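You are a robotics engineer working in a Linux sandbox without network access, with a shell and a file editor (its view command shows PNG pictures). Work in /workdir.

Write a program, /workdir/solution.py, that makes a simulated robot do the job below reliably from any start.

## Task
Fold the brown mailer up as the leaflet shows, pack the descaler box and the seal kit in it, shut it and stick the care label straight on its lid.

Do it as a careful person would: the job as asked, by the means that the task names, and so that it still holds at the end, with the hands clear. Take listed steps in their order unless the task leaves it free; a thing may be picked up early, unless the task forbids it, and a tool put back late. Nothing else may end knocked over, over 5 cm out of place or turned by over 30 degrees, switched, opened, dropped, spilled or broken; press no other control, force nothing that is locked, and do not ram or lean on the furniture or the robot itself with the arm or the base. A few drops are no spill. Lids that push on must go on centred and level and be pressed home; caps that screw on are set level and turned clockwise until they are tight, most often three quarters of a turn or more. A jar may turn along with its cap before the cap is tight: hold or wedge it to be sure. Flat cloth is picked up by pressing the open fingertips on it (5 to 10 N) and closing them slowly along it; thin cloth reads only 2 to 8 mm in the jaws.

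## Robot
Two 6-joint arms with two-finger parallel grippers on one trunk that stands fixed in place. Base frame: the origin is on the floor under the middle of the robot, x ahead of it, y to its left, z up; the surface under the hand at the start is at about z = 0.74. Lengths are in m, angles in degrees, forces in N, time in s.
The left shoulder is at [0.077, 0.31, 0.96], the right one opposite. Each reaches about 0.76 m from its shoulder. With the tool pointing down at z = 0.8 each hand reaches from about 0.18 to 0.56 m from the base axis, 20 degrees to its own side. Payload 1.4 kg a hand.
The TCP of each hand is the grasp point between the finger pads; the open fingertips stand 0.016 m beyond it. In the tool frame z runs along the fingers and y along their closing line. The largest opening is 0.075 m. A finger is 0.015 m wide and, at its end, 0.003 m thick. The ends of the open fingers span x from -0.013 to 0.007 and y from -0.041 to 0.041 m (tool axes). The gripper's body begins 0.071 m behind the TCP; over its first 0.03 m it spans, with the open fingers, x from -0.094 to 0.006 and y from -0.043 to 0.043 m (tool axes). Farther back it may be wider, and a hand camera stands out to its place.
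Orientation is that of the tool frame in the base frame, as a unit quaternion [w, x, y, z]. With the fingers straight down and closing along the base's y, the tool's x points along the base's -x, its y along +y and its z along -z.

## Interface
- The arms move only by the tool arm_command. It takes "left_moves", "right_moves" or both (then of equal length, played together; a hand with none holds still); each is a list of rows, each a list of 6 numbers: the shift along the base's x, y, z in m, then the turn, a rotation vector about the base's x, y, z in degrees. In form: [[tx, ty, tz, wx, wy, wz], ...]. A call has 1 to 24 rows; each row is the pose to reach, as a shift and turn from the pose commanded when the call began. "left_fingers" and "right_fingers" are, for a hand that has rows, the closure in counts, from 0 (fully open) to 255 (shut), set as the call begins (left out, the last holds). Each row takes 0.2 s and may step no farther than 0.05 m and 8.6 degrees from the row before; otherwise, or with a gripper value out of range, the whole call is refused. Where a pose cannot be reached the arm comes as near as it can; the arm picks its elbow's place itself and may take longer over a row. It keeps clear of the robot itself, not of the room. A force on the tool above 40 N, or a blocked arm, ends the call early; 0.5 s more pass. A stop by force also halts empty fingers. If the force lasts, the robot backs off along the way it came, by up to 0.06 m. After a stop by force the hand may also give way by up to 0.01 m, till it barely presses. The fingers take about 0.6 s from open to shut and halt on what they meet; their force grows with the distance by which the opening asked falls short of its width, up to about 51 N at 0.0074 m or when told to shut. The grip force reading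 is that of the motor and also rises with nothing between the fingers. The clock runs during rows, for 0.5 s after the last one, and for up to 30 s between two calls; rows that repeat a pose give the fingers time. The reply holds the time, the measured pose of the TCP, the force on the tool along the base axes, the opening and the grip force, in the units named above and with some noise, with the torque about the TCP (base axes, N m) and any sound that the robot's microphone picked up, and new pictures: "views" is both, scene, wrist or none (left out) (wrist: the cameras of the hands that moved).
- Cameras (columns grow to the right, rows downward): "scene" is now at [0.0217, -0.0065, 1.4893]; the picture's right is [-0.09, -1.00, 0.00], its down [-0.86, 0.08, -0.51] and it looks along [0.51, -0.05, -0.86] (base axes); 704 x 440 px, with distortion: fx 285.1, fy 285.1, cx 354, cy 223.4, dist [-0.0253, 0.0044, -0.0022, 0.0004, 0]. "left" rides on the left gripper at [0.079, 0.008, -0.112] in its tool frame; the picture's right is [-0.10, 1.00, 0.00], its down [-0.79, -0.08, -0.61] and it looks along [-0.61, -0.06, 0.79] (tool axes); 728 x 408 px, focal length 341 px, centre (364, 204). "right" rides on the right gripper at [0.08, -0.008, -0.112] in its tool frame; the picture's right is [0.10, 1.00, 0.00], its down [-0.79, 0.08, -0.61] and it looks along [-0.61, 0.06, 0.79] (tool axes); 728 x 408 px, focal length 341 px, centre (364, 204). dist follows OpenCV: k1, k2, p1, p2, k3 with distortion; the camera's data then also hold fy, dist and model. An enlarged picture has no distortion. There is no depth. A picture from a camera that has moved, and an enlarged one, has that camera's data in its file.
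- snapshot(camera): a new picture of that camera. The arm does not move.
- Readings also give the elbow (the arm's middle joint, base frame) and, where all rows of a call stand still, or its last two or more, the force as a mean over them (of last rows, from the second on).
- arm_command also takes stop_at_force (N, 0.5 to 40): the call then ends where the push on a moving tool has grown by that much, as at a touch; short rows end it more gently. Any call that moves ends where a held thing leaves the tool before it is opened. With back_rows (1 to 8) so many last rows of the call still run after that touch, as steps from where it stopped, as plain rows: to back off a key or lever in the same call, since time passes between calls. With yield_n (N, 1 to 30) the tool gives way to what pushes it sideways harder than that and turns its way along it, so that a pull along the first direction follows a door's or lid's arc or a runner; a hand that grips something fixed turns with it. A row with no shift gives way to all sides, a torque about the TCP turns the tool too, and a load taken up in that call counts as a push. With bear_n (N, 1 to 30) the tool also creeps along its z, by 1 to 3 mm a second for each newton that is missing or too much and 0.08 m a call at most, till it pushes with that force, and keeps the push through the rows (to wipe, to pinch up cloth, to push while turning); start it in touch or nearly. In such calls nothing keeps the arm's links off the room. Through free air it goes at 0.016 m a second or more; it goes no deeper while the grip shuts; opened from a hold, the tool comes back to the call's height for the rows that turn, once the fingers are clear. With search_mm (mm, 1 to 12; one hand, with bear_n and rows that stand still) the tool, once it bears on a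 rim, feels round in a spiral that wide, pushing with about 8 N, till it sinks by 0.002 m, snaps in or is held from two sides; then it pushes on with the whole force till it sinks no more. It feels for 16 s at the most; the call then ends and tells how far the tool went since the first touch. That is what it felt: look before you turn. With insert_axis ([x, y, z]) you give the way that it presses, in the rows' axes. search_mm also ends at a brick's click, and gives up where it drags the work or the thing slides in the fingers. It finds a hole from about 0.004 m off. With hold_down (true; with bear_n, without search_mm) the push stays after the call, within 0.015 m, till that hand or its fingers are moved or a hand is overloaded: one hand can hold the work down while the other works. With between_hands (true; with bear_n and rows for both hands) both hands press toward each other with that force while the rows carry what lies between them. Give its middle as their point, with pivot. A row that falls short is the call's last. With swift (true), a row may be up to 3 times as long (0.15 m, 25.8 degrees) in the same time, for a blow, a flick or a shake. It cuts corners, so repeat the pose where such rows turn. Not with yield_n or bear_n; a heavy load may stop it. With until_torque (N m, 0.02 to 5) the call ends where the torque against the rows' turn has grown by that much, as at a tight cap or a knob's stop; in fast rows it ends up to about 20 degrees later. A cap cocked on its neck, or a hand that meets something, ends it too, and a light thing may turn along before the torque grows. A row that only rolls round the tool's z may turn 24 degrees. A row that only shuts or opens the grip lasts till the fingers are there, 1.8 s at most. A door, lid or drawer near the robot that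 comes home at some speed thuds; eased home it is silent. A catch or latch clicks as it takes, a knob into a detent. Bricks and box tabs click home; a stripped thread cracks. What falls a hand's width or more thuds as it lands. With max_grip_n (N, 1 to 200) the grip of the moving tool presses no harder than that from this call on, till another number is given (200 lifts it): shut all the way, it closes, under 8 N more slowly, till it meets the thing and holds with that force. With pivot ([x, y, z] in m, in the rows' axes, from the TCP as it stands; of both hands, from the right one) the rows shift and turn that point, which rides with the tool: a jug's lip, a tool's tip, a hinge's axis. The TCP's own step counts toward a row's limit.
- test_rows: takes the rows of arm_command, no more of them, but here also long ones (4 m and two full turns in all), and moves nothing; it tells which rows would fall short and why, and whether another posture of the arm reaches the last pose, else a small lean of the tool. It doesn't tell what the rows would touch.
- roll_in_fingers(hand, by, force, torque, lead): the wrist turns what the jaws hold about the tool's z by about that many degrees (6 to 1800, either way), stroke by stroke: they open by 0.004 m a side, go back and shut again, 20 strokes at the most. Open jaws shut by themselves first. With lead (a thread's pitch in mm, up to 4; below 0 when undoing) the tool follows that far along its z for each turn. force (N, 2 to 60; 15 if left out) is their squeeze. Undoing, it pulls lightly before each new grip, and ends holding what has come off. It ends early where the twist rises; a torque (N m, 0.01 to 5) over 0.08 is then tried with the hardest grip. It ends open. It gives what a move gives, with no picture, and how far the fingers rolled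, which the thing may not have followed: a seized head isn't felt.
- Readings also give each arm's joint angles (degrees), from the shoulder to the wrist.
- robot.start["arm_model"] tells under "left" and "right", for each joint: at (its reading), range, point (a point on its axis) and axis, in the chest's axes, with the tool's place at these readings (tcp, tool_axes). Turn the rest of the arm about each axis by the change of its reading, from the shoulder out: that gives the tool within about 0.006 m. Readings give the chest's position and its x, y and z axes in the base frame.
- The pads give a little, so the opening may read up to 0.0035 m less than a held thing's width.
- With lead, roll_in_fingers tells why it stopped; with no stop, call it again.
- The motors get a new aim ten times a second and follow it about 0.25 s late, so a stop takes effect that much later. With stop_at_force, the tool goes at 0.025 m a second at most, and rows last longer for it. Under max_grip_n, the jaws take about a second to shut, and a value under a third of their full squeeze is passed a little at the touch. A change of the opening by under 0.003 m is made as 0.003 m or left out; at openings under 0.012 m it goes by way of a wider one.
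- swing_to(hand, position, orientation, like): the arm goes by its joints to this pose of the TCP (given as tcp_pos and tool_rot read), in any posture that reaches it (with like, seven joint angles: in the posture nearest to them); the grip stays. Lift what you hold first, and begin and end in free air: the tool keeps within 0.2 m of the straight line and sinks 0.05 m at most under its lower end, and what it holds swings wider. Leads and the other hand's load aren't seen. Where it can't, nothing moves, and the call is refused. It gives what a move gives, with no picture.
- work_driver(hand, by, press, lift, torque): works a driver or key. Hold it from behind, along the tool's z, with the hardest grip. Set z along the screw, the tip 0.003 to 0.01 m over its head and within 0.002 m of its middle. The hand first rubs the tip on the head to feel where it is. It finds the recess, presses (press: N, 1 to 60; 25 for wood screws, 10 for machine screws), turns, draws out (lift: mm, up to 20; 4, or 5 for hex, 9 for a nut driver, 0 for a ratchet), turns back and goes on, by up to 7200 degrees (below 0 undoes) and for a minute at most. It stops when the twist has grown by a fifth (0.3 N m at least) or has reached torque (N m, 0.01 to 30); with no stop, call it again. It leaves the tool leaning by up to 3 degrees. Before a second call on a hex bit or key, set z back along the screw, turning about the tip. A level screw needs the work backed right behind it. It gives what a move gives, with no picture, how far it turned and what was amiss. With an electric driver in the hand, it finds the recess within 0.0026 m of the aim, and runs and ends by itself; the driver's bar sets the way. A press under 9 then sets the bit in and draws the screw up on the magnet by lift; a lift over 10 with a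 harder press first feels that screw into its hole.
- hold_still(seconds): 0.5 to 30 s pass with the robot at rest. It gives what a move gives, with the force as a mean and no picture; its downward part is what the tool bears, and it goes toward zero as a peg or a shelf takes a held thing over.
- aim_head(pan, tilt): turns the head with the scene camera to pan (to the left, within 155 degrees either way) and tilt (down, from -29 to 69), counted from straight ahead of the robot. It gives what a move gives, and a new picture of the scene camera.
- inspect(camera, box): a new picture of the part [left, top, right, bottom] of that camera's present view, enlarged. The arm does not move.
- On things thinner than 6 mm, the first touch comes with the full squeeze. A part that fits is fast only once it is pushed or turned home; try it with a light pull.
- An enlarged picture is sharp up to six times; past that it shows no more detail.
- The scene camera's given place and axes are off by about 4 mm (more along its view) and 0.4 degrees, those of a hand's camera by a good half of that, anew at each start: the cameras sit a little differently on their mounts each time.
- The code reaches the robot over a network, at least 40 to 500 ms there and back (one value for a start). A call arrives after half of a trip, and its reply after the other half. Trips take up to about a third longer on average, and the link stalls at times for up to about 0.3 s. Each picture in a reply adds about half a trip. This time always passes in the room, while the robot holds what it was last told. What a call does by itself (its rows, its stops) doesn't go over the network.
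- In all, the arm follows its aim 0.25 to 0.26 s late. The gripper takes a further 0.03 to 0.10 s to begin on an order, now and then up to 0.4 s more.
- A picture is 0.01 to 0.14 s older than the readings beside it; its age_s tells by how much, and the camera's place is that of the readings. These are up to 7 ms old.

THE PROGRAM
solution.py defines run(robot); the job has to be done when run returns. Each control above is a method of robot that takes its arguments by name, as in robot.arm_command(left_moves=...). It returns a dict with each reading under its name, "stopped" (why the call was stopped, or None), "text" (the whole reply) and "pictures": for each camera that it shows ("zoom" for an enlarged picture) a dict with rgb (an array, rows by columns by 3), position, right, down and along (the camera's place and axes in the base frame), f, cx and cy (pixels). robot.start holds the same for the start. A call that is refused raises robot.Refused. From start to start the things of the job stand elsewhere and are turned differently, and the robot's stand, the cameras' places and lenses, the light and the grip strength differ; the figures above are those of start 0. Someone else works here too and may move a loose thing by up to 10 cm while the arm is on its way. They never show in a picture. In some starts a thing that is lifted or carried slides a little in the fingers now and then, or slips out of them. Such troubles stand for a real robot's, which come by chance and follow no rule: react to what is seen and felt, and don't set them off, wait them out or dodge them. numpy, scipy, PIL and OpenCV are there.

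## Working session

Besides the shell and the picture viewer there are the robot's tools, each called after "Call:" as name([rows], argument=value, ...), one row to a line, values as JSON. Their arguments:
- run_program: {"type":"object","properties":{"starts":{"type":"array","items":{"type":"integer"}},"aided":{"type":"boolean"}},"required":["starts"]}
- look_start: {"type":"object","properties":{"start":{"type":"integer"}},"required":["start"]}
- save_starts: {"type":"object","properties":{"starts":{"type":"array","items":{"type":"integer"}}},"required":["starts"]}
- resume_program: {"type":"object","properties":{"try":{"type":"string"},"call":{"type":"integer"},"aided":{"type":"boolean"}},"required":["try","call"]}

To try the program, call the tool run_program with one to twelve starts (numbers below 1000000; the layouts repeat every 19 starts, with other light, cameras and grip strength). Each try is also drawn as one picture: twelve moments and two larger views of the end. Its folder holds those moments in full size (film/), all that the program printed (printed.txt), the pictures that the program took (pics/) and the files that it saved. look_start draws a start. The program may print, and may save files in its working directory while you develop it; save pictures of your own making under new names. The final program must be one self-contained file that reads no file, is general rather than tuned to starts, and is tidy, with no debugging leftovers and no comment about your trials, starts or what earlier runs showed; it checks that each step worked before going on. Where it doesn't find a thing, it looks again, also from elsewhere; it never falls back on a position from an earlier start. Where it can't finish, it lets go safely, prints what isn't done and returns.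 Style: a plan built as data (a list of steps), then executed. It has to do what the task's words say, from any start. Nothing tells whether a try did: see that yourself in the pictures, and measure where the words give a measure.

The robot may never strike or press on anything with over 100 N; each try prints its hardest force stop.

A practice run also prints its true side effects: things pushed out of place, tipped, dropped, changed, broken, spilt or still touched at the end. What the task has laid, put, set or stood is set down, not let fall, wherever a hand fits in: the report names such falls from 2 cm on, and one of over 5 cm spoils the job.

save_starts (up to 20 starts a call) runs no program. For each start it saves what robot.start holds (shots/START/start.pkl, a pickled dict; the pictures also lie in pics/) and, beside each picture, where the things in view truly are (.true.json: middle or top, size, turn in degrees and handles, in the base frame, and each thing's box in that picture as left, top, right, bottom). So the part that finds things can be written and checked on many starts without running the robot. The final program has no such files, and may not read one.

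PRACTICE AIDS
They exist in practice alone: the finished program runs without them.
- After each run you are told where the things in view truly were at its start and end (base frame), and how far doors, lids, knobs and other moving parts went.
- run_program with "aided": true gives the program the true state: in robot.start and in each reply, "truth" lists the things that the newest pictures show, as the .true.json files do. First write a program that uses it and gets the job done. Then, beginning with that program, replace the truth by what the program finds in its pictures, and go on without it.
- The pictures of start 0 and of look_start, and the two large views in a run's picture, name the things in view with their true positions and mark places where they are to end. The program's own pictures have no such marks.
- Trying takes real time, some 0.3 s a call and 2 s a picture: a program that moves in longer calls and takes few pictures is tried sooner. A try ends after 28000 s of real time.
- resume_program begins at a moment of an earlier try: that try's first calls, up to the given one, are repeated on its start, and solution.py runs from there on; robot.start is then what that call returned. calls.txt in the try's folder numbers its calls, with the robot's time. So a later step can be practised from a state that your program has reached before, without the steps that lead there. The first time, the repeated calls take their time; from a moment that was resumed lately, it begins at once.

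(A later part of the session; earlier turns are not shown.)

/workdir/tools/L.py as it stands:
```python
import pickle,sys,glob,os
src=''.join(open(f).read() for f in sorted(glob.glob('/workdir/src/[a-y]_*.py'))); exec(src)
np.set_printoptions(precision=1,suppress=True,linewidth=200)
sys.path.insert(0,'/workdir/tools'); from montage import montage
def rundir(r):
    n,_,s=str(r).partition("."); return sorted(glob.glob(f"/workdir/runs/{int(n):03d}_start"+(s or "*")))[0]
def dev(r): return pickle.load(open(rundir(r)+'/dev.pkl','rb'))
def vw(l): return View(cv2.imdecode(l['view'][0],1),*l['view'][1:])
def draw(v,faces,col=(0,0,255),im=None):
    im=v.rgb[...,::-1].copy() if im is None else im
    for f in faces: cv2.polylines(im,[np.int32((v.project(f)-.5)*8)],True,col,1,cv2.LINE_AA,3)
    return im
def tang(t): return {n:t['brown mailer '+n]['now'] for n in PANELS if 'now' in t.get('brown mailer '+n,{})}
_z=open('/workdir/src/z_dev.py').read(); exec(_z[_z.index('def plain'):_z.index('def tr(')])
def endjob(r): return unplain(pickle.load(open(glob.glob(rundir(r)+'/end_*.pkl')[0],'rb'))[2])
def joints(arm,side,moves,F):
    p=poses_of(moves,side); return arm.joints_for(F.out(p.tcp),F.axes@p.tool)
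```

Call:
run_program(starts=[10,11,12,2,3,4], aided=true)

```text
start 10: the program ran to its end; ended at 1280 s after 542 calls; force stops 0; side effects: none; picture: runs/094_start10/film.png
truly, at the start (base frame, m): brown mailer middle [0.319, -0.005, 0.741], turned -75.0 degrees; descaler box middle [0.353, 0.281, 0.757], turned -157.0 degrees; brown mailer inside top [0.323, -0.004, 0.742], turned -75.0 degrees; seal kit middle [0.389, 0.205, 0.757], turned -152.0 degrees; care label middle [0.416, -0.363, 0.815], turned -79.0 degrees; brown mailer left wall top middle [0.282, 0.132, 0.741], turned to -0.0 degrees (shut 90.0, open 0.0); brown mailer left outer wall middle [0.29, 0.101, 0.741], turned to -0.0 degrees (shut 90.0, open 0.0); brown mailer left inner wall middle [0.274, 0.161, 0.741], turned to -0.0 degrees (shut 90.0, open 0.0); brown mailer left back ear middle [0.364, 0.109, 0.741], turned to 0.0 degrees (shut 90.0, open 0.0); brown mailer right front ear middle [0.274, -0.119, 0.741], turned to -0.0 degrees (shut 90.0, open 0.0); brown mailer front wall middle [0.247, -0.024, 0.741], turned to 0.0 degrees (shut 90.0, open 0.0); brown mailer left front ear middle [0.223, 0.071, 0.741], turned to -0.0 degrees (shut 90.0, open 0.0); care set board middle [0.371, 0.243, 0.744], turned -154.0 degrees; brown mailer right outer wall middle [0.348, -0.111, 0.741], turned to -0.0 degrees (shut 90.0, open 0.0); brown mailer left lid wing middle [0.439, 0.125, 0.741], turned to 0.0 degrees (shut 90.0, open 0.0); brown mailer right wall top middle [0.356, -0.141, 0.741], turned to -0.0 degrees (shut 90.0, open 0.0)
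truly, at the end (base frame, m): brown mailer middle [0.413, -0.034, 0.741], turned -74.0 degrees; seal kit middle [0.409, -0.005, 0.751], turned -164.0 degrees; care label middle [0.42, -0.052, 0.798], turned -74.0 degrees; trim ring middle [0.481, 0.49, 0.758], turned -90.0 degrees; trim ring middle [0.481, 0.42, 0.758], turned -90.0 degrees; label feeder middle [0.475, -0.352, 0.777], turned -79.0 degrees; care set board middle [0.36, 0.273, 0.744], turned -155.0 degrees; panel dial rack middle [0.521, 0.455, 0.749], turned -90.0 degrees; panel dial middle [0.529, 0.49, 0.756], turned -90.0 degrees; panel dial middle [0.529, 0.42, 0.756], turned -90.0 degrees; display bezel middle [0.569, 0.455, 0.753], turned -90.0 degrees; brown mailer right front ear middle [0.41, -0.116, 0.768], turned to 89.9 degrees (shut 90.0, open 0.0); fascia middle [0.641, 0.55, 0.76], turned -90.0 degrees; brown mailer right wall top middle [0.435, -0.109, 0.799], turned to 94.7 degrees (shut 90.0, open 0.0); brown mailer right outer wall middle [0.436, -0.111, 0.77], turned to 89.6 degrees (shut 90.0, open 0.0); brown mailer right inner wall middle [0.434, -0.106, 0.77], turned to 84.6 degrees (shut 90.0, open 0.0)
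truly, parts that move: brown mailer left wall top turns from 90 (shut) to 0 (open) degrees: -0 at the start, -0 to 102.7 on the way, 91.8 at the end; brown mailer left outer wall turns from 90 (shut) to 0 (open) degrees: -0 at the start, -0.7 to 90.5 on the way, 89.6 at the end; brown mailer left inner wall turns from 90 (shut) to 0 (open) degrees: -0 at the start, -0 to 107.2 on the way, 87.5 at the end; brown mailer left back ear turns from 90 (shut) to 0 (open) degrees: 0 at the start, -27.5 to 167.9 on the way, 90 at the end; brown mailer right front ear turns from 90 (shut) to 0 (open) degrees: -0 at the start, -30.4 to 168.8 on the way, 89.9 at the end; brown mailer front wall turns from 90 (shut) to 0 (open) degrees: 0 at the start, 0 to 154.1 on the way, 89.3 at the end; brown mailer left front ear turns from 90 (shut) to 0 (open) degrees: -0 at the start, -30.4 to 169.7 on the way, 89.9 at the end; brown mailer right outer wall turns from 90 (shut) to 0 (open) degrees: -0 at the start, -0.1 to 90.5 on the way, 89.6 at the end
 clear the board out of the way
  #276 brown mailer [25. -8.  0.] near 135 in make room for folding the walls
  #396 brown mailer [ 1. 34.  0.] near 97 in make room for packing and shutting
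  #501 brown mailer [ 29. -18.   0.] near 98 in stick the label on the lid
  #501 descaler box [ 39. -16.   0.] near 69 in stick the label on the lid
  #501 seal kit [ 20. -18.   0.] near 71 in stick the label on the lid

============================================================================================================================================================================================================================================================================================================================================================================================================================================================================================================================================================================================================================================================================================================================================================================================================================================================================================================================================================================================================================================================================================================================================================================================================================================================================================================================================================================================================================================================================================================================================================================================================================================================================================================================================================================================================================================================================================================================================================================
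 DONE calls 542 real 928 sim 1280.3 clicks 2 retries [] box [413. -34. -74.] seal [-29.   4.  11.] y-90 t0 desc [29.  5. 11.] y-89 t0 care [19.  2. 58.] y0 t3 llw=98 riw=85 rwt=95 rlw=98

start 11: the program ran to its end; ended at 1264 s after 520 calls; force stops 0; side effects: none; picture: runs/094_start11/film.png
truly, at the start (base frame, m): brown mailer middle [0.279, 0.106, 0.741], turned -106.0 degrees; descaler box middle [0.337, 0.342, 0.758], turned -89.0 degrees; brown mailer inside top [0.283, 0.105, 0.742], turned -106.0 degrees; seal kit middle [0.421, 0.347, 0.758], turned -84.0 degrees; care label middle [0.308, -0.315, 0.815], turned -71.0 degrees; brown mailer right wall top middle [0.241, -0.03, 0.741], turned to -0.0 degrees (shut 90.0, open 0.0); brown mailer right inner wall middle [0.232, -0.059, 0.741], turned to -0.0 degrees (shut 90.0, open 0.0); brown mailer right outer wall middle [0.249, 0.001, 0.741], turned to -0.0 degrees (shut 90.0, open 0.0); brown mailer right back ear middle [0.323, -0.008, 0.741], turned to -0.0 degrees (shut 90.0, open 0.0); care set board middle [0.379, 0.344, 0.745], turned -87.0 degrees; brown mailer left inner wall middle [0.326, 0.272, 0.741], turned to -0.0 degrees (shut 90.0, open 0.0); brown mailer left wall top middle [0.318, 0.242, 0.741], turned to -0.1 degrees (shut 90.0, open 0.0); brown mailer right front ear middle [0.182, 0.032, 0.741], turned to 0.0 degrees (shut 90.0, open 0.0); brown mailer left outer wall middle [0.309, 0.212, 0.741], turned to 0.0 degrees (shut 90.0, open 0.0); brown mailer right lid wing middle [0.397, -0.025, 0.741], turned to -0.0 degrees (shut 90.0, open 0.0); brown mailer left front ear middle [0.236, 0.221, 0.741], turned to -0.0 degrees (shut 90.0, open 0.0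)
truly, at the end (base frame, m): brown mailer middle [0.401, 0.041, 0.741], turned -78.0 degrees; seal kit middle [0.395, 0.067, 0.751], turned -167.0 degrees; care label middle [0.401, 0.022, 0.798], turned -82.0 degrees; care set board middle [0.378, 0.372, 0.744], turned -87.0 degrees; label feeder middle [0.365, -0.296, 0.777], turned -71.0 degrees; trim ring middle [0.481, 0.52, 0.758], turned -90.0 degrees; trim ring middle [0.481, 0.59, 0.758], turned -90.0 degrees; panel dial middle [0.529, 0.52, 0.756], turned -90.0 degrees; panel dial rack middle [0.521, 0.555, 0.749], turned -90.0 degrees; panel dial middle [0.529, 0.59, 0.756], turned -90.0 degrees; display bezel middle [0.569, 0.555, 0.753], turned -90.0 degrees; brown mailer left wall top middle [0.384, 0.118, 0.799], turned to 91.6 degrees (shut 90.0, open 0.0); brown mailer left outer wall middle [0.384, 0.12, 0.77], turned to 89.6 degrees (shut 90.0, open 0.0); brown mailer left front ear middle [0.358, 0.112, 0.768], turned to 89.9 degrees (shut 90.0, open 0.0); brown mailer left inner wall middle [0.385, 0.115, 0.771], turned to 87.7 degrees (shut 90.0, open 0.0); brown mailer left lid wing middle [0.387, 0.109, 0.776], turned to 97.7 degrees (shut 90.0, open 0.0)
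truly, parts that move: brown mailer right wall top turns from 90 (shut) to 0 (open) degrees: -0 at the start, -0 to 102.6 on the way, 94.7 at the end; brown mailer right inner wall turns from 90 (shut) to 0 (open) degrees: -0 at the start, -0 to 109.6 on the way, 84.6 at the end; brown mailer right outer wall turns from 90 (shut) to 0 (open) degrees: -0 at the start, -0.5 to 90.5 on the way, 89.6 at the end; brown mailer right back ear turns from 90 (shut) to 0 (open) degrees: -0 at the start, -26.5 to 166.1 on the way, 90 at the end; brown mailer left inner wall turns from 90 (shut) to 0 (open) degrees: -0 at the start, -0.1 to 111.1 on the way, 87.7 at the end; brown mailer left wall top turns from 90 (shut) to 0 (open) degrees: -0.1 at the start, -0.1 to 97.8 on the way, 91.6 at the end; brown mailer right front ear turns from 90 (shut) to 0 (open) degrees: 0 at the start, -24.6 to 169.2 on the way, 89.9 at the end; brown mailer left outer wall turns from 90 (shut) to 0 (open) degrees: 0 at the start, -0.3 to 90.5 on the way, 89.6 at the end
 in make room for folding the walls
  #372 brown mailer [ -8. -22.   0.] near 93 in make room for packing and shutting
  #479 brown mailer [ 28. -10.   0.] near 94 in stick the label on the lid
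  #479 descaler box [ 36. -10.   0.] near 63 in stick the label on the lid
  #479 seal kit [ 19. -10.   0.] near 67 in stick the label on the lid
  #506 care label [-1.  0. -8.] near 96 in stick the label on the lid

============================================================================================================================================================================================================================================================================================================================================================================================================================================================================================================================================================================================================================================================================================================================================================================================================================================================================================================================================================================================================================================================================================================================================================================================================================================================================================================================================================================================================================================================================================================================================================================================================================================================================================================================================================================================================================================================================================================================================================================
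 DONE calls 520 real 956 sim 1264.4 clicks 2 retries [] box [401.  41. -78.] seal [-27.  -0.  11.] y-89 t0 desc [30. -3. 11.] y-89 t0 care [19. -4. 58.] y-4 t3 llw=98 rlw=98 rwt=95 riw=85

start 12: the program ran to its end; ended at 1146 s after 484 calls; force stops 0; side effects: none; picture: runs/094_start12/film.png
truly, at the start (base frame, m): brown mailer middle [0.467, -0.096, 0.741], turned -123.0 degrees; descaler box middle [0.576, 0.266, 0.757], turned -173.0 degrees; brown mailer inside top [0.47, -0.098, 0.742], turned -123.0 degrees; seal kit middle [0.589, 0.183, 0.757], turned -168.0 degrees; care label middle [0.466, -0.467, 0.815], turned -83.0 degrees; brown mailer right front ear middle [0.352, -0.139, 0.741], turned to -0.0 degrees (shut 90.0, open 0.0); brown mailer right wall top middle [0.39, -0.215, 0.741], turned to -0.0 degrees (shut 90.0, open 0.0); brown mailer right inner wall middle [0.374, -0.24, 0.741], turned to -0.0 degrees (shut 90.0, open 0.0); brown mailer right outer wall middle [0.407, -0.188, 0.741], turned to -0.0 degrees (shut 90.0, open 0.0); brown mailer front wall middle [0.404, -0.055, 0.741], turned to 0.0 degrees (shut 90.0, open 0.0); brown mailer right back ear middle [0.475, -0.218, 0.741], turned to 0.0 degrees (shut 90.0, open 0.0); brown mailer back wall middle [0.53, -0.136, 0.741], turned to -0.0 degrees (shut 90.0, open 0.0); brown mailer left front ear middle [0.458, 0.026, 0.741], turned to -0.0 degrees (shut 90.0, open 0.0); brown mailer right lid wing middle [0.542, -0.256, 0.741], turned to 0.0 degrees (shut 90.0, open 0.0); brown mailer left outer wall middle [0.526, -0.003, 0.741], turned to -0.0 degrees (shut 90.0, open 0.0); brown mailer lid middle [0.592, -0.176, 0.741], turned to -0.0 degrees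 (shut 90.0, open 0.0)
truly, at the end (base frame, m): brown mailer middle [0.426, -0.048, 0.741], turned -78.0 degrees; seal kit middle [0.423, -0.022, 0.751], turned -168.0 degrees; care label middle [0.432, -0.067, 0.798], turned -78.0 degrees; label feeder middle [0.525, -0.46, 0.777], turned -83.0 degrees; trim ring middle [0.631, 0.44, 0.758], turned -90.0 degrees; brown mailer right front ear middle [0.416, -0.13, 0.768], turned to 89.9 degrees (shut 90.0, open 0.0); trim ring middle [0.631, 0.37, 0.758], turned -90.0 degrees; brown mailer right wall top middle [0.442, -0.125, 0.799], turned to 89.1 degrees (shut 90.0, open 0.0); brown mailer right outer wall middle [0.443, -0.127, 0.77], turned to 89.6 degrees (shut 90.0, open 0.0); brown mailer right inner wall middle [0.442, -0.122, 0.771], turned to 90.2 degrees (shut 90.0, open 0.0); brown mailer right lid wing middle [0.441, -0.116, 0.776], turned to 96.5 degrees (shut 90.0, open 0.0); care set board middle [0.582, 0.224, 0.744], turned -171.0 degrees; panel dial middle [0.679, 0.44, 0.756], turned -90.0 degrees; panel dial rack middle [0.671, 0.405, 0.749], turned -90.0 degrees
truly, parts that move: brown mailer right front ear turns from 90 (shut) to 0 (open) degrees: -0 at the start, -28.6 to 169.9 on the way, 89.9 at the end; brown mailer right wall top turns from 90 (shut) to 0 (open) degrees: -0 at the start, -0 to 102.6 on the way, 89.1 at the end; brown mailer right inner wall turns from 90 (shut) to 0 (open) degrees: -0 at the start, -0.5 to 109.8 on the way, 90.2 at the end; brown mailer right outer wall turns from 90 (shut) to 0 (open) degrees: -0 at the start, -0.5 to 90.5 on the way, 89.6 at the end; brown mailer front wall turns from 90 (shut) to 0 (open) degrees: 0 at the start, -0.1 to 153.7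 on the way, 89.3 at the end; brown mailer right back ear turns from 90 (shut) to 0 (open) degrees: 0 at the start, -17.8 to 164.8 on the way, 89.9 at the end; brown mailer back wall turns from 90 (shut) to 0 (open) degrees: -0 at the start, -0 to 148.8 on the way, 91.1 at the end; brown mailer left front ear turns from 90 (shut) to 0 (open) degrees: -0 at the start, -28.6 to 168.9 on the way, 89.8 at the end
4.   0.] near 124 in make room for folding the walls
  #444 brown mailer [23. 47.  0.] near 93 in stick the label on the lid
  #444 descaler box [29. 48.  0.] near 63 in stick the label on the lid
  #444 seal kit [19. 47.  0.] near 65 in stick the label on the lid
  #459 care label [-33. 400. -14.] near 43 in stick the label on the lid
  #462 care label [ 10.   3. -52.] near 40 in stick the label on the lid

=======================================================================================================================================================================================================================================================================================================================================================================================================================================================================================================================================================================================================================================================================================================================================================================================================================================================================================================================================================================================================================================================================================================================================================================================================================================================================================================================================================================================================================================================================================================================================================================================================================================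=====================================================================================================================================================================================================================================================================================================================================
 DONE calls 484 real 865 sim 1145.6 clicks 2 retries [] box [426. -48. -78.] seal [-26.   2.  11.] y-90 t0 desc [34. -0. 11.] y-90 t0 care [20.  2. 58.] y0 t3 rlw=96 llw=98 lwt=96 liw=84

start 2: the program ran to its end; ended at 1109 s after 475 calls; force stops 1, the hardest at 40 N; side effects: cs label is still touched; picture: runs/094_start2/film.png
truly, at the start (base frame, m): brown mailer middle [0.33, -0.107, 0.741], turned -94.0 degrees; descaler box middle [0.275, 0.246, 0.757], turned -111.0 degrees; brown mailer inside top [0.334, -0.107, 0.742], turned -94.0 degrees; seal kit middle [0.355, 0.22, 0.757], turned -106.0 degrees; care label middle [0.321, -0.427, 0.815], turned -99.0 degrees; brown mailer right outer wall middle [0.323, -0.217, 0.741], turned to -0.0 degrees (shut 90.0, open 0.0); brown mailer right wall top middle [0.32, -0.248, 0.741], turned to -0.0 degrees (shut 90.0, open 0.0); brown mailer right back ear middle [0.396, -0.21, 0.741], turned to 0.0 degrees (shut 90.0, open 0.0); brown mailer right inner wall middle [0.318, -0.278, 0.741], turned to -0.0 degrees (shut 90.0, open 0.0); brown mailer right front ear middle [0.25, -0.2, 0.741], turned to -0.0 degrees (shut 90.0, open 0.0); brown mailer back wall middle [0.405, -0.112, 0.741], turned to -0.0 degrees (shut 90.0, open 0.0); brown mailer front wall middle [0.256, -0.102, 0.741], turned to 0.0 degrees (shut 90.0, open 0.0); brown mailer right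 lid wing middle [0.473, -0.211, 0.741], turned to 0.0 degrees (shut 90.0, open 0.0); brown mailer left front ear middle [0.264, -0.004, 0.741], turned to -0.0 degrees (shut 90.0, open 0.0); brown mailer left inner wall middle [0.342, 0.065, 0.741], turned to -0.0 degrees (shut 90.0, open 0.0); brown mailer left wall top middle [0.34, 0.034, 0.741], turned to -0.0 degrees (shut 90.0, open 0.0)
truly, at the end (base frame, m): seal kit middle [0.384, 0.007, 0.751], turned -174.0 degrees; care label middle [0.274, -0.469, 0.917], turned 0.0 degrees; label feeder middle [0.381, -0.437, 0.777], turned -99.0 degrees; trim ring middle [0.481, 0.44, 0.758], turned -90.0 degrees; trim ring middle [0.481, 0.37, 0.758], turned -90.0 degrees; care set board middle [0.315, 0.233, 0.744], turned -108.0 degrees; panel dial middle [0.529, 0.44, 0.756], turned -90.0 degrees; panel dial rack middle [0.521, 0.405, 0.749], turned -90.0 degrees; panel dial middle [0.529, 0.37, 0.756], turned -90.0 degrees; display bezel middle [0.569, 0.405, 0.753], turned -90.0 degrees; fascia middle [0.641, 0.5, 0.76], turned -90.0 degrees; brown mailer right wall top middle [0.392, -0.096, 0.799], turned to 94.7 degrees (shut 90.0, open 0.0); brown mailer right outer wall middle [0.393, -0.099, 0.77], turned to 89.6 degrees (shut 90.0, open 0.0); brown button middle [0.493, 0.79, 0.759], turned -90.0 degrees; brown mailer right inner wall middle [0.392, -0.094, 0.77], turned to 84.6 degrees (shut 90.0, open 0.0); brown mailer right lid wing middle [0.392, -0.087, 0.776], turned to 97.4 degrees (shut 90.0, open 0.0)
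truly, parts that move: brown mailer right outer wall turns from 90 (shut) to 0 (open) degrees: -0 at the start, -0.1 to 90.5 on the way, 89.6 at the end; brown mailer right wall top turns from 90 (shut) to 0 (open) degrees: -0 at the start, -0 to 102.7 on the way, 94.7 at the end; brown mailer right back ear turns from 90 (shut) to 0 (open) degrees: 0 at the start, -28.4 to 168.5 on the way, 90 at the end; brown mailer right inner wall turns from 90 (shut) to 0 (open) degrees: -0 at the start, -0 to 109.2 on the way, 84.6 at the end; brown mailer right front ear turns from 90 (shut) to 0 (open) degrees: -0 at the start, -33.8 to 170.8 on the way, 90 at the end; brown mailer back wall turns from 90 (shut) to 0 (open) degrees: -0 at the start, -0 to 153.3 on the way, 91.1 at the end; brown mailer front wall turns from 90 (shut) to 0 (open) degrees: 0 at the start, 0 to 154.9 on the way, 89.4 at the end; brown mailer right lid wing turns from 90 (shut) to 0 (open) degrees: 0 at the start, -37.4 to 172 on the way, 97.4 at the end
27 seal kit [ 6. 38.  0.] near 71 in stick the label on the lid
  #449 brown mailer [-16.  17.   0.] near 96 in stick the label on the lid
  #449 descaler box [-22.  14.   0.] near 67 in stick the label on the lid
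  #449 seal kit [-12.  17.   0.] near 71 in stick the label on the lid

============================================================================================================================================================================================================================================================================================================================================================================================================================================================================================================================================================================================================================================================================================================================================================================================================================================================================================================================================================================================================================================================================================================================================================================================================================================================================================================================================================================================================================================================================================================================================================================================================================================================================================================================================================================================================================================================================================================================================================================
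 TROUBLE in [33] stick the label on the lid: the care label is not to be seen calls 475 real 838 sim 1109.2 clicks 2 retries ['439 stick the label on the lid'] box [383. -18. -84.] seal [-25.   4.  11.] y-90 t0 desc [37.  3. 11.] y-89 t0 care [ 437. -156.  177.] y84 t99 rwt=95 riw=85 lwt=94 liw=85 rlw=97 llw=98

start 3: the program ran to its end; ended at 567 s after 212 calls; force stops 0; side effects: cs box is still touched; picture: runs/094_start3/film.png
truly, at the start (base frame, m): brown mailer middle [0.454, -0.038, 0.741], turned -109.0 degrees; descaler box middle [0.484, 0.392, 0.757], turned -164.0 degrees; brown mailer inside top [0.458, -0.039, 0.742], turned -109.0 degrees; seal kit middle [0.51, 0.312, 0.757], turned -159.0 degrees; care label middle [0.539, -0.341, 0.815], turned -83.0 degrees; brown mailer right front ear middle [0.353, -0.106, 0.741], turned to -0.0 degrees (shut 90.0, open 0.0); brown mailer right wall top middle [0.408, -0.171, 0.741], turned to -0.0 degrees (shut 90.0, open 0.0); brown mailer right outer wall middle [0.418, -0.141, 0.741], turned to -0.0 degrees (shut 90.0, open 0.0); brown mailer right inner wall middle [0.398, -0.2, 0.741], turned to -0.0 degrees (shut 90.0, open 0.0); brown mailer front wall middle [0.383, -0.013, 0.741], turned to 0.0 degrees (shut 90.0, open 0.0); brown mailer right back ear middle [0.491, -0.154, 0.741], turned to 0.0 degrees (shut 90.0, open 0.0); brown mailer left front ear middle [0.417, 0.079, 0.741], turned to -0.0 degrees (shut 90.0, open 0.0); brown mailer back wall middle [0.525, -0.062, 0.741], turned to -0.0 degrees (shut 90.0, open 0.0); brown mailer left outer wall middle [0.49, 0.066, 0.741], turned to -0.0 degrees (shut 90.0, open 0.0); brown mailer left wall top middle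 [0.5, 0.096, 0.741], turned to -0.0 degrees (shut 90.0, open 0.0); brown mailer left inner wall middle [0.51, 0.125, 0.741], turned to -0.0 degrees (shut 90.0, open 0.0)
truly, at the end (base frame, m): brown mailer middle [0.387, -0.005, 0.741], turned -89.0 degrees; descaler box middle [0.484, 0.392, 0.757], turned -164.0 degrees; brown mailer inside top [0.391, -0.005, 0.742], turned -89.0 degrees; seal kit middle [0.51, 0.312, 0.757], turned -159.0 degrees; care label middle [0.539, -0.341, 0.815], turned -83.0 degrees; brown mailer left outer wall middle [0.384, 0.105, 0.741], turned to 0.0 degrees (shut 90.0, open 0.0); brown mailer left back ear middle [0.458, 0.094, 0.741], turned to 0.1 degrees (shut 90.0, open 0.0); brown mailer back wall middle [0.462, -0.004, 0.741], turned to 0.0 degrees (shut 90.0, open 0.0); brown mailer left wall top middle [0.384, 0.136, 0.741], turned to 5.2 degrees (shut 90.0, open 0.0); brown mailer left front ear middle [0.311, 0.091, 0.741], turned to 0.1 degrees (shut 90.0, open 0.0); brown mailer front wall middle [0.312, -0.007, 0.741], turned to -0.0 degrees (shut 90.0, open 0.0); brown mailer left inner wall middle [0.383, 0.166, 0.747], turned to 6.0 degrees (shut 90.0, open 0.0); brown mailer right inner wall middle [0.39, -0.176, 0.749], turned to 7.5 degrees (shut 90.0, open 0.0); brown mailer right wall top middle [0.389, -0.147, 0.741], turned to 7.9 degrees (shut 90.0, open 0.0); brown mailer left lid wing middle [0.534, 0.091, 0.741], turned to 0.0 degrees (shut 90.0, open 0.0); brown mailer lid middle [0.535, -0.003, 0.741], turned to -0.0 degrees (shut 90.0, open 0.0)
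truly, parts that move: brown mailer right front ear turns from 90 (shut) to 0 (open) degrees: -0 at the start, -0 to 0.1 on the way, 0 at the end; brown mailer right wall top turns from 90 (shut) to 0 (open) degrees: -0 at the start, -0 to 23 on the way, 7.9 at the end; brown mailer right outer wall turns from 90 (shut) to 0 (open) degrees: -0 at the start, -0 to 0.6 on the way, 0.1 at the end; brown mailer right inner wall turns from 90 (shut) to 0 (open) degrees: -0 at the start, -0 to 22.4 on the way, 7.5 at the end; brown mailer front wall turns from 90 (shut) to 0 (open) degrees: 0 at the start, -0.1 to 0 on the way, -0 at the end; brown mailer right back ear turns from 90 (shut) to 0 (open) degrees: 0 at the start, 0 to 0.1 on the way, 0.1 at the end; brown mailer left front ear turns from 90 (shut) to 0 (open) degrees: -0 at the start, -0 to 0.1 on the way, 0.1 at the end; brown mailer back wall turns from 90 (shut) to 0 (open) degrees: -0 at the start, -0 to -0 on the way, 0 at the end
385.5  -6.8 -89. ] e[-1.5 -1.8  0. ] s0.79 
  #196 [385.3  -6.8 -89. ] e[-1.7 -1.8  0. ] s0.80 fw=1/-0
  #204 [385.3  -6.8 -89. ] e[-1.7 -1.8  0. ] s0.80 fw=1/-0
  #212 [385.3  -6.8 -89. ] e[-1.7 -1.8  0. ] s0.80 fw=1/-0
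MOVED
  #180 brown mailer [-6.  9.  0.] near 133 in pry up the front wall

============================================================================================================================================================================================================================================================================================================================================================================================================================================================================================================================================================================================================================================================================================================================================================================================================================================================================================================================================================================================================================================================================================================================================================================================================================================================================================================================================================================================================================================================================================================================================================================================================================================================================================================================================================================================================================================================================================================================================================================
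 TROUBLE in [9] pry up the front wall: the front wall does not stay where it was folded calls 212 real 364 sim 566.0 clicks 0 retries ['175 pry up the front wall'] box [387.  -5. -89.] seal [-315.  129.   17.] y-70 t0 desc [-395.  104.   17.] y-75 t0 care [339. 146.  75.] y6 t0 rwt=8 riw=8 lwt=5 liw=6

start 4: the program ran to its end; ended at 1132 s after 464 calls; force stops 0; side effects: none; picture: runs/094_start4/film.png
truly, at the start (base frame, m): brown mailer middle [0.384, -0.026, 0.741], turned -110.0 degrees; descaler box middle [0.403, 0.204, 0.759], turned -22.0 degrees; brown mailer inside top [0.387, -0.027, 0.742], turned -110.0 degrees; seal kit middle [0.431, 0.283, 0.758], turned -17.0 degrees; care label middle [0.494, -0.383, 0.815], turned -126.0 degrees; brown mailer left front ear middle [0.348, 0.091, 0.741], turned to 0.0 degrees (shut 90.0, open 0.0); care set board middle [0.417, 0.243, 0.745], turned -20.0 degrees; brown mailer left inner wall middle [0.441, 0.136, 0.741], turned to -0.0 degrees (shut 90.0, open 0.0); brown mailer left wall top middle [0.431, 0.107, 0.741], turned to -0.1 degrees (shut 90.0, open 0.0); brown mailer left outer wall middle [0.421, 0.078, 0.741], turned to 0.0 degrees (shut 90.0, open 0.0); brown mailer right front ear middle [0.282, -0.094, 0.741], turned to -0.0 degrees (shut 90.0, open 0.0); brown mailer right outer wall middle [0.346, -0.129, 0.741], turned to -0.0 degrees (shut 90.0, open 0.0); brown mailer right wall top middle [0.336, -0.159, 0.741], turned to 0.0 degrees (shut 90.0, open 0.0); brown mailer right inner wall middle [0.326, -0.188, 0.741], turned to 0.0 degrees (shut 90.0, open 0.0); brown mailer front wall middle [0.313, -0.001, 0.741], turned to 0.1 degrees (shut 90.0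, open 0.0); brown mailer left back ear middle [0.486, 0.042, 0.741], turned to 0.0 degrees (shut 90.0, open 0.0)
truly, at the end (base frame, m): brown mailer middle [0.392, -0.057, 0.741], turned -79.0 degrees; seal kit middle [0.391, -0.027, 0.751], turned 11.0 degrees; care label middle [0.401, -0.081, 0.799], turned -79.0 degrees; care set board middle [0.429, 0.269, 0.744], turned -20.0 degrees; label feeder middle [0.542, -0.418, 0.777], turned -126.0 degrees; trim ring middle [0.581, 0.44, 0.758], turned -90.0 degrees; trim ring middle [0.581, 0.37, 0.758], turned -90.0 degrees; brown mailer right front ear middle [0.381, -0.139, 0.768], turned to 89.9 degrees (shut 90.0, open 0.0); brown mailer right wall top middle [0.407, -0.134, 0.799], turned to 93.6 degrees (shut 90.0, open 0.0); brown mailer right outer wall middle [0.408, -0.136, 0.77], turned to 89.6 degrees (shut 90.0, open 0.0); brown mailer right inner wall middle [0.407, -0.131, 0.77], turned to 85.6 degrees (shut 90.0, open 0.0); brown mailer right lid wing middle [0.406, -0.126, 0.776], turned to 93.6 degrees (shut 90.0, open 0.0); panel dial middle [0.629, 0.44, 0.756], turned -90.0 degrees; panel dial rack middle [0.621, 0.405, 0.749], turned -90.0 degrees; panel dial middle [0.629, 0.37, 0.756], turned -90.0 degrees; brown mailer front wall middle [0.347, -0.065, 0.77], turned to 89.3 degrees (shut 90.0, open 0.0)
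truly, parts that move: brown mailer left front ear turns from 90 (shut) to 0 (open) degrees: 0 at the start, -29.5 to 166.3 on the way, 89.7 at the end; brown mailer left inner wall turns from 90 (shut) to 0 (open) degrees: -0 at the start, -0 to 106.5 on the way, 87.4 at the end; brown mailer left wall top turns from 90 (shut) to 0 (open) degrees: -0.1 at the start, -0.1 to 99.3 on the way, 91.9 at the end; brown mailer left outer wall turns from 90 (shut) to 0 (open) degrees: 0 at the start, -0.5 to 90.6 on the way, 89.6 at the end; brown mailer right front ear turns from 90 (shut) to 0 (open) degrees: -0 at the start, -29.5 to 171.5 on the way, 89.9 at the end; brown mailer right outer wall turns from 90 (shut) to 0 (open) degrees: -0 at the start, -0.1 to 90.5 on the way, 89.6 at the end; brown mailer right wall top turns from 90 (shut) to 0 (open) degrees: 0 at the start, 0 to 103.1 on the way, 93.6 at the end; brown mailer right inner wall turns from 90 (shut) to 0 (open) degrees: 0 at the start, 0 to 109.3 on the way, 85.6 at the end
 26. -2.] near 46 in clear the board out of the way
  #47 seal kit [12. 24. -1.] near 127 in clear the board out of the way
  #47 care set board [12. 26. -1.] near 88 in clear the board out of the way
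  #423 brown mailer [28.  4.  0.] near 97 in stick the label on the lid
  #423 descaler box [36.  5.  0.] near 67 in stick the label on the lid
  #423 seal kit [20.  5.  0.] near 72 in stick the label on the lid

============================================================================================================================================================================================================================================================================================================================================================================================================================================================================================================================================================================================================================================================================================================================================================================================================================================================================================================================================================================================================================================================================================================================================================================================================================================================================================================================================================================================================================================================================================================================================================================================================================================================================================================================================================================================================================================================================================================================================================================
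 DONE calls 464 real 855 sim 1131.8 clicks 2 retries [] box [392. -57. -79.] seal [-30.   5.  11.] y90 t0 desc [28.  4. 11.] y91 t0 care [25.  4. 59.] y0 t3 llw=94 rwt=94 riw=86 rlw=94
```

```bash
cd /workdir; cat tools/lg.py; grep -v '^=' runs/094_start3/printed.txt | cut -c1-260 | head -60; python3 tools/lg.py 94.3 150 175 | cut -c1-220
```

```text
# lg.py run[.start] from to : per-call log with the true angles that changed
exec(open('/workdir/tools/L.py').read())
D=dev(sys.argv[1]); a,b=int(sys.argv[2]),int(sys.argv[3]); said={}; SHORT=lambda n:''.join(w[0] for w in n.split()) if ' ' in n else n
looks=D['looks']; prev=None
for n,step,name,k,r,meas,goal in D['log']:
    t={x['name']:x for x in r.get('truth') or []}; ta=tang(t); ch={q:v for q,v in ta.items() if abs(v-said.get(q,0))>1.9}; said.update(ch)
    f=[Frame(*l['out'][0]) for l in looks if l['call']<=n]; m=t.get('brown mailer')
    if a<=n<=b and name=='arm_command':
        f=f[-1] if f else AHEAD; o=f'#{n}'
        for s in HAND:
            if prev is None or np.abs(goal[s][0]-prev[s][0]).max()>.01 or f'{HAND[s]}_fingers' in k:
                p=meas[s][0]+meas[s][1]@FINGERTIP; g=goal[s][0]+goal[s][1]@FINGERTIP
                o+=f" {HAND[s][0]}{f.into(p).round().astype(int)}e{((p-g)@f.axes).round().astype(int)}w{r[HAND[s]+'_grip_width']*1000:.0f}"
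        o+=' '+' '.join(f'{SHORT(q)}={v:.0f}' for q,v in ch.items())
        if m:
            key=(*m['centre'],m['yaw'],m['tilt'])
            if key!=said.get('m'): o+=f" @{np.array(m['centre'])*1000-(0,0,741)} {m['yaw']} t{m['tilt']}"; said['m']=key
        print(re.sub(' +',' ',o))
    prev=goal

[0] find the blank  #5 [ 455.6  -39.4 -109. ] e[ 1.6 -1.4 -0. ] s0.98 

[1] true up the scene camera  #10 [ 452.7  -38.7 -109.3] e[-1.3 -0.7 -0.3] s0.97 

[2] measure the arms roughly cal 7.2>0.1 cal 5.2>0.2 cal 0.9>0.4 cal 2.2>0.4 touch 0.8>1.0  #26 [ 453.   -38.5 -109.3] e[-1.  -1.5 -0.3] s0.96 
 cal 10.5>1.8 cal 8.6>0.5 cal 3.5>0.5 cal 2.3>0.6 touch -0.0>0.9  #41 [ 453.6  -38.7 -109.4] e[-1.4 -0.7 -0.4] s0.97 

[3] clear the board out of the way  goal [403.  -7. -90.] [61. 29. 25.] [41. 46. 52. 34.] [ 46.  44.  40. 125.] 0.11 now 75.19
  edge_to_shove None

[4] slide the blank to where both hands reach it  goal [393. -12. -90.] [70. 19. 35.] [16. 94. 33. 25.] [ 97.  31.  50. 225.] 0.50 now 83.60
  #50 [390.7  -7.8 -95.5] e[-0.3 -0.8 -0.5] s0.83 
  #59 [392.7 -15.2 -89.5] e[-0.3 -1.2 -0.5] s0.84 
  #63 [392.7 -15.1 -89.5] e[-0.3 -1.1 -0.5] s0.83 
  goal [393. -12. -90.] [70. 19. 35.] [16. 94. 33. 25.] [ 97.  31.  50. 225.] 0.50 now 0.55

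[5] measure the arms cal 2.0>1.2 cal 2.1>1.7 cal 0.9>0.6 cal X cal 0.9>0.5 cal 3.2>2.0 cal 1.1>0.7 cal 1.6>0.6 cal 2.1>1.8 touch 1.5>1.3  #90 [392.7 -15.1 -89.5] e[-0.3 -1.1 -0.5] s0.84 
 cal 1.2>0.5 cal 2.2>1.2 cal 1.3>1.0 cal X cal 1.9>1.0 cal 3.1>2.0 cal 3.9>1.6 cal 0.8>0.4 cal 1.5>1.1 touch 2.0>1.4  #118 [392.6 -15.2 -89.5] e[-0.4 -1.2 -0.5] s0.84 

[6] bring the hands to the blank
[7] pry up the left side flap  #124 [392.4 -15.  -89.5] e[-0.6 -1.  -0.5] s0.82 
  #134 [392.4 -15.2 -89.4] e[-0.6 -1.2 -0.4] s0.83 liw=11/6

[8] pry up the right side flap  #137 [392.5 -15.3 -89.4] e[-0.5 -1.3 -0.4] s0.85 
  #141 [392.2 -15.4 -89.3] e[-0.8 -1.4 -0.3] s0.82 
  #151 [392.3 -15.2 -89.4] e[-0.7 -1.2 -0.4] s0.83 riw=17/8

[9] pry up the front wall  #159 [392.2 -15.3 -89.3] e[-0.8 -1.3 -0.3] s0.83 fw=0/-0
  #167 [392.1 -15.2 -89.3] e[-0.9 -1.2 -0.3] s0.82 fw=1/-0
  #175 [392.2 -15.3 -89.3] e[-0.8 -1.3 -0.3] s0.83 fw=0/-0
Trying again to pry up the front wall, as the front wall does not stay where it was folded.
  #182 [385.7  -6.6 -89.1] e[-1.3 -1.6 -0.1] s0.82 
  goal [393.7  -6.6 -91.1] [64. 18. 35.] [16. 95. 35. 26.] [ 99.  31.  50. 218.] 0.52 now 0.82
  #188 [385.5  -6.8 -89. ] e[-1.5 -1.8  0. ] s0.79 
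  #196 [385.3  -6.8 -89. ] e[-1.7 -1.8  0. ] s0.80 fw=1/-0
  #204 [385.3  -6.8 -89. ] e[-1.7 -1.8  0. ] s0.80 fw=1/-0
  #212 [385.3  -6.8 -89. ] e[-1.7 -1.8  0. ] s0.80 fw=1/-0
MOVED
  #180 brown mailer [-6.  9.  0.] near 133 in pry up the front wall

 TROUBLE in [9] pry up the front wall: the front wall does not stay where it was folded calls 212 real 364 sim 566.0 clicks 0 retries ['175 pry up the front wall'] box [387.  -5. -89.] seal [-315.  129.   17.] y-70 t0 desc [-395.  104.   17.] y-75 t0 care [339
#150 r[192 -20 115]e[2 0 0]w75 @[393. -14. 0.] -89.0 t0
#152 r[ 119 -112 100]e[-1 -2 0]w75 
#153 r[ 50 -115 77]e[ 0 -1 -3]w0 
#154 r[ 50 -115 -1]e[ 0 -1 -2]w0 
#155 r[ 52 -102 -7]e[ 2 -2 0]w0 
#156 r[ 50 -97 11]e[0 5 1]w0 
#157 r[190 -21 115]e[ 0 -1 0]w0 
#158 
#160 r[ 120 -111 100]e[ 0 -1 0]w0 
#161 r[ 51 -116 80]e[ 1 -2 0]w0 
#162 r[ 53 -114 1]e[3 0 0]w0 
#163 r[ 52 -103 -7]e[ 2 -2 0]w0 
#164 r[ 50 -97 13]e[0 5 3]w0 
#165 r[190 -21 115]e[ 0 -1 0]w0 
#166 
#168 r[ 118 -111 99]e[-2 -1 -1]w0 
#169 r[ 51 -114 80]e[1 0 0]w0 
#170 r[ 52 -114 0]e[ 2 0 -1]w0 
#171 r[ 52 -103 -6]e[ 2 -2 1]w0 
#172 r[ 50 -96 13]e[0 5 3]w0 
#173 r[190 -21 115]e[ 0 -1 0]w0 
#174 
```

```bash
cd /workdir; grep -v '^=' runs/094_start2/printed.txt | cut -c1-260 | tail -32; python3 tools/lg.py 94.2 425 452 | cut -c1-220; sed -n 330,470p src/e_moves.py
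```

```text
[27] turn the left lid wing forward  #363 [380.5 -82.2 -91.7] e[-2.5 -2.2 -0.7] s0.66 
 h0.3  #372 [381.5 -81.8 -91.9] e[-2.5 -1.8  0.1] s0.66 lid=-0/-0 llw=58/55

[28] fold in the left lid wing h0.3  #378 [382.  -81.9 -92. ] e[-3.  -1.9 -0. ] s0.64 lid=-2/-2 llw=99/98

[29] turn the right lid wing forward  #380 [381.9 -82.5 -91.7] e[-3.1 -2.5  0.3] s0.66 
  #383 [381.9 -83.6 -91.7] e[-3.1 -3.6  0.3] s0.66 
 h0.1  #392 [382.6 -84.5 -91.6] e[-3.4 -3.5  0.4] s0.64 lid=-0/-0 rlw=57/55

[30] fold in the right lid wing h0.2  #398 [382.9 -84.7 -91.6] e[-3.1 -3.7  0.4] s0.64 lid=-2/-2 rlw=99/98

[31] crease the tuck flap h0.2  #408 [383.2 -85.1 -91.9] e[-2.8 -4.1  0.1] s0.57 lid=-2/-1 tf=48/46

[32] shut the lid h0.2 h-2.1  #419 [383.1 -83.3 -91.9] e[-2.9 -1.3  0.1] s0.97 lid=90/92 tf=113/88

[33] stick the label on the lid  #433 [397.4 -46.5 -72.8] e[-3.6 -3.5  0.2] s0.96 tf=112/88
  label [ 1.7 -2.3  0. ] 0.5 79 0.95
   ! 439 stopped in row 2 (right hand): the force on the tool passed its limit at 40 N (the readings are from after the stop); the commanded pose is now the measured one
Trying again to stick the label on the lid, as stopped in row 2 (right hand): the force on the tool passed its limit at 40 N (the readings are from after the stop); the commanded pose is now the measured one.
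  #444 [397.5 -46.5 -72.8] e[-3.5 -3.5  0.2] s0.96 tf=112/88
  goal [377. -22. -90.] [ 92. 151.  87.] [31. 40. 71. 45.] [61. 42. 43. 49.] 0.04 now 11.97
  #451 [380.2 -20.3 -83.6] e[-2.8 -2.3  0.4] s0.98 tf=112/88
  goal [371. -19. -89.] [ 92. 144.  82.] [32. 37. 71. 48.] [69. 41. 41. 49.] 0.05 now 0.25
MOVED
  #427 brown mailer [15. 37.  0.] near 98 in stick the label on the lid
  #427 descaler box [26. 40.  0.] near 65 in stick the label on the lid
  #427 seal kit [ 6. 38.  0.] near 71 in stick the label on the lid
  #449 brown mailer [-16.  17.   0.] near 96 in stick the label on the lid
  #449 descaler box [-22.  14.   0.] near 67 in stick the label on the lid
  #449 seal kit [-12.  17.   0.] near 71 in stick the label on the lid

 TROUBLE in [33] stick the label on the lid: the care label is not to be seen calls 475 real 838 sim 1109.2 clicks 2 retries ['439 stick the label on the lid'] box [383. -18. -84.] seal [-25.   4.  11.] y-90 t0 desc [37.  3. 11.] y-89 t0 care [ 437. -156.  177
#425 r[ 96 -10 27]e[ 1 0 -1]w0 l[-95 -10 28]e[0 0 0]w0 @[386. -82. 0.] -92.0 t0
#426 r[ 82 -11 27]e[-1 -1 0]w0 l[-82 -11 29]e[ 1 -1 1]w0 @[386. -81. 0.] -92.0 t0
#427 r[44 30 27]e[-1 -5 -1]w0 l[-113 -23 29]e[-1 -1 1]w0 @[401. -44. 0.] -73.0 t0
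#428 r[80 46 96]e[ 0 -1 1]w0 l[-146 -33 96]e[0 2 1]w0 @[401. -43. 0.] -73.0 t0
#429 r[ 79 48 111]e[-1 0 1]w0 
#430 r[ 390 -100 192]e[0 0 2]w0 
#431 l[-145 -34 111]e[0 1 1]w0 
#432 l[-548 -130 193]e[1 2 3]w0 
#434 r[ 335 -201 141]e[-1 0 1]w0 
#435 r[ 326 -220 100]e[-1 0 0]w22 
#437 r[ 326 -223 85]e[-1 0 -1]w22 
#438 r[ 338 -198 77]e[-1 0 -1]w22 
#439 r[ 338 -198 80]e[-1 1 1]w0 
#440 r[ 339 -198 80]e[1 0 0]w22 l[-531 33 193]e[0 0 0]w0 
#441 r[ 319 -242 116]e[ 0 -2 -2]w22 
#442 r[ 366 -248 187]e[-1 -1 -3]w22 
#443 l[-532 30 188]e[-1 -1 -2]w0 
#445 r[115 -13 87]e[ 0 -3 -3]w22 
#446 l[-115 -10 92]e[0 0 3]w0 
#447 r[97 -6 28]e[2 4 0]w0 l[-96 -10 27]e[-1 0 -1]w0 @[400. -37. 0.] -73.0 t0
#448 r[93 -7 27]e[10 3 -1]w0 l[-92 -11 24]e[-9 -1 -4]w0 @[400. -35. 0.] -74.0 t0
#449 r[ 50 -34 35]e[ 3 12 7]w0 l[-114 -6 24]e[-3 -9 -4]w0 @[384. -18. 0.] -83.0 t0
#450 r[ 83 -58 93]e[ 0 -1 -2]w0 l[-147 13 96]e[0 0 1]w0 @[383. -18. 0.] -84.0 t0
#452 r[190 -22 112]e[ 0 -2 -3]w0 
            move(side, caps[6:9]),
            move(side, caps[9:], step=6),
            move(side, [on_lid(66, -20, 1.5), on_lid(70, -10, 1.5), on_lid(75, -2, 1.5)], step=6)]


def on_lid(lid, lean, push):
    """The rear finger of the half open hand on the lid."""
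    return Way(LID_HINGE + turn(X, lid) @ (25, 1, 53), turn(X, -lean) @ aim(90, 25), -push * turn(X, lid) @ Y, (6, -CAP_JAWS / 2))


def press_lid(side, push):
    return [move(side, [on_lid(82, 2, 2), on_lid(88, 2, 2), on_lid(90, 2, 2), on_lid(90, 3, push)], step=6, wait=3)]


def leave_lid(side):
    return [move(side, [on_lid(90, 3, 0), on_lid(70, 3, 0), 110], step=5), move(side, [resting(90), resting()])]


def over_goods(z, lean=-33):
    return Way((0, -3, z), aim(0, 0, lean))


def take_goods(side, bottom, lean):
    """In a frame on the goods whose v runs along them."""
    return [move(side, [over_goods(45, lean)], 66),
            move(side, [over_goods(bottom + 9, lean)], step=8),
            move(side, [over_goods(bottom + 9, lean)], 0, wait=5, grip=15),
            move(side, [over_goods(30, lean), over_goods(100, lean)])]


def put_goods_back(side, bottom, lean):
    return [move(side, [over_goods(100, lean), over_goods(30, lean)]),
            move(side, [over_goods(bottom + 9, lean)], step=8),
            move(side, [over_goods(bottom + 9, lean)], 56, wait=2),
            move(side, [over_goods(100, lean)], grip=200)]


def over_tray(u, v, z, push=0):
    return Way((u, v, z), aim(0, 0, -33), -push * Z)


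def bring_goods(side, u):
    return [move(side, [over_tray(170, -30, 100), over_tray(u, -25, 100)])]


def put_goods(side, u):
    """Sets the goods down against the back wall, which leaves the tuck flap room before them."""
    return [move(side, [over_tray(u, 3, 80)]),
            move(side, [over_tray(u, 3, 19), over_tray(u, 8, 18), over_tray(u, 7, 11, 1)], step=8),
            move(side, [over_tray(u, 7, 11)], 52, wait=2),
            move(side, [over_tray(u, 5, 30), over_tray(u, -15, 100), over_tray(170, -30, 110), resting()], grip=200)]


def nudge_goods(side):
    """Reaches across the tray and draws the goods there away from the side wall."""
    def at(u, v, z):
        return Way((u, v, z), aim(0, 18, -33))

    return [move(side, [at(170, -30, 110), at(-66, -20, 100), at(-70, -2, 70)], 0),
            move(side, [at(-71, -2, 13), at(-59, -2, 13), at(-66, -2, 14)], step=8),
            move(side, [at(-68, -2, 70), at(-66, -20, 100), at(170, -30, 110), resting()])]


def carrying(start, goal, lean=-18):
    """Both hands take the tray between them and slide it to another place; in its frame at the start."""
    shift, turning = start.into(goal.origin), wrap(goal.yaw - start.yaw)

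    def at(side, share, u, z, push=0):
        turned = turn(Z, side * turning * share)
        return Way(share * shift * (side, 1, 0) + turned @ (u, -10, z), turn(Z, side * turning * share / 2) @ aim(0, 26, lean),
                   -push * turned @ X)

    stages = ([(0, 115, 90), (0, 95, 28)], [(0, 83, 28), (0, 83, 28, 4)], [(share, 83, 28, 4) for share in np.linspace(0, 1, 9)],
              [(1, 86, 28), (1, 100, 30), (1, 120, 95)])
    return [Move({side: [at(side, *each) for each in stage] for side in HAND}, 0, step)
            for stage, step in zip(stages, (25, 5, 15, 15))]


LABEL_ON_LID = vec(20, 0, 60)


class LabelGrip(namedtuple("LabelGrip", "swing slope")):
    """The right hand comes at the label's front edge sloping down, and swung to the left."""

    def way(self, at, v, z):
        return Way(at + vec(0, v, z), turn(X, -self.slope) @ turn(Z, self.swing) @ aim(-90, 0, -90))

    def approach(self, at):
        return [move(RIGHT, [self.way(at, -15, 65), self.way(at, -35, 25)], 22)]

    def peel(self, at):
        return [move(RIGHT, [self.way(at, -35, 7)]),
                move(RIGHT, [self.way(at, -8, -1)], step=6),
                move(RIGHT, [self.way(at, -8, 0)], 0, wait=4),
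                move(RIGHT, [self.way(at, -10, 11), self.way(at, -12, 21), self.way(at, -15, 65)], step=5)]

    def lay(self, at):
        """The left hand pins the label to the lid while the gluey right finger is drawn out from under it."""
        def pin(u, z, push=0):
            return Way((u - at[0], at[1] + 9, at[2] + z), aim(90, 35, 10), -push * Z)

        return [Move({RIGHT: [self.way(at, -15, 70)], LEFT: [pin(120, 70)]}, 0),
                move(RIGHT, [self.way(at, -4, 18)], step=10),
                move(RIGHT, [self.way(at, -9, 2)], step=3, wait=2),
                move(LEFT, [pin(22, 30), pin(22, 8)]),
                move(LEFT, [pin(22, 1), pin(22, 1, 10)], step=4),
                move(RIGHT, [self.way(at, -7, 8)], 12, wait=2),
                move(RIGHT, [self.way(at, -33, 8)], step=3),
                move(RIGHT, [self.way(at, -36, 40), self.way(at, -15, 70)], step=8),
                move(LEFT, [pin(22, 2), pin(22, 30), pin(150, 70)])]


def press_label(side, at):
    """Dabs the label all over, from its middle outward."""
    spots = sorted(grid([-32, -11, 11, 32], [-17, 0, 17], [0]), key=lambda spot: abs(spot[0]))
    dabs = [Way((at + spot) * (side, 1, 1) + z * Z, aim(0, 15, -15), -push * Z)
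            for spot in spots for z, push in ((6, 0), (.5, 4), (.5, 4), (6, 0))]
    return [move(side, [Way((100, 0, 120), aim(0, 15, -15)), dabs[0]._replace(at=dabs[0].at + 25 * Z)], 0),
            move(side, dabs, step=12), move(side, [110, resting()])]


SHOVE = 38


def shove_board(tilt, height):
    """Both fingers of the open left hand push the board along -u, in a frame on its edge."""
    stages = [(-10, 90)], [(-10, 10)], [(-8, height), (SHOVE, height), (SHOVE - 6, 6)], [(SHOVE - 10, 110)]
    return [move(LEFT, [Way((u, 0, z), aim(90, tilt), touch=(6, 0)) for u, z in stage], OPEN, step=step)
            for stage, step in zip(stages, (25, 25, 4, 25))]


def pin_down(side, at, lean, force):
    return [move(side, [Way(at + z * Z, aim(0, 10, lean), -push * Z) for z, push in stage], 0)
            for stage in ([(90, 0)], [(9, 0), (2.5, 0), (2.5, force)], [(3, 0), (110, 0)])]
```

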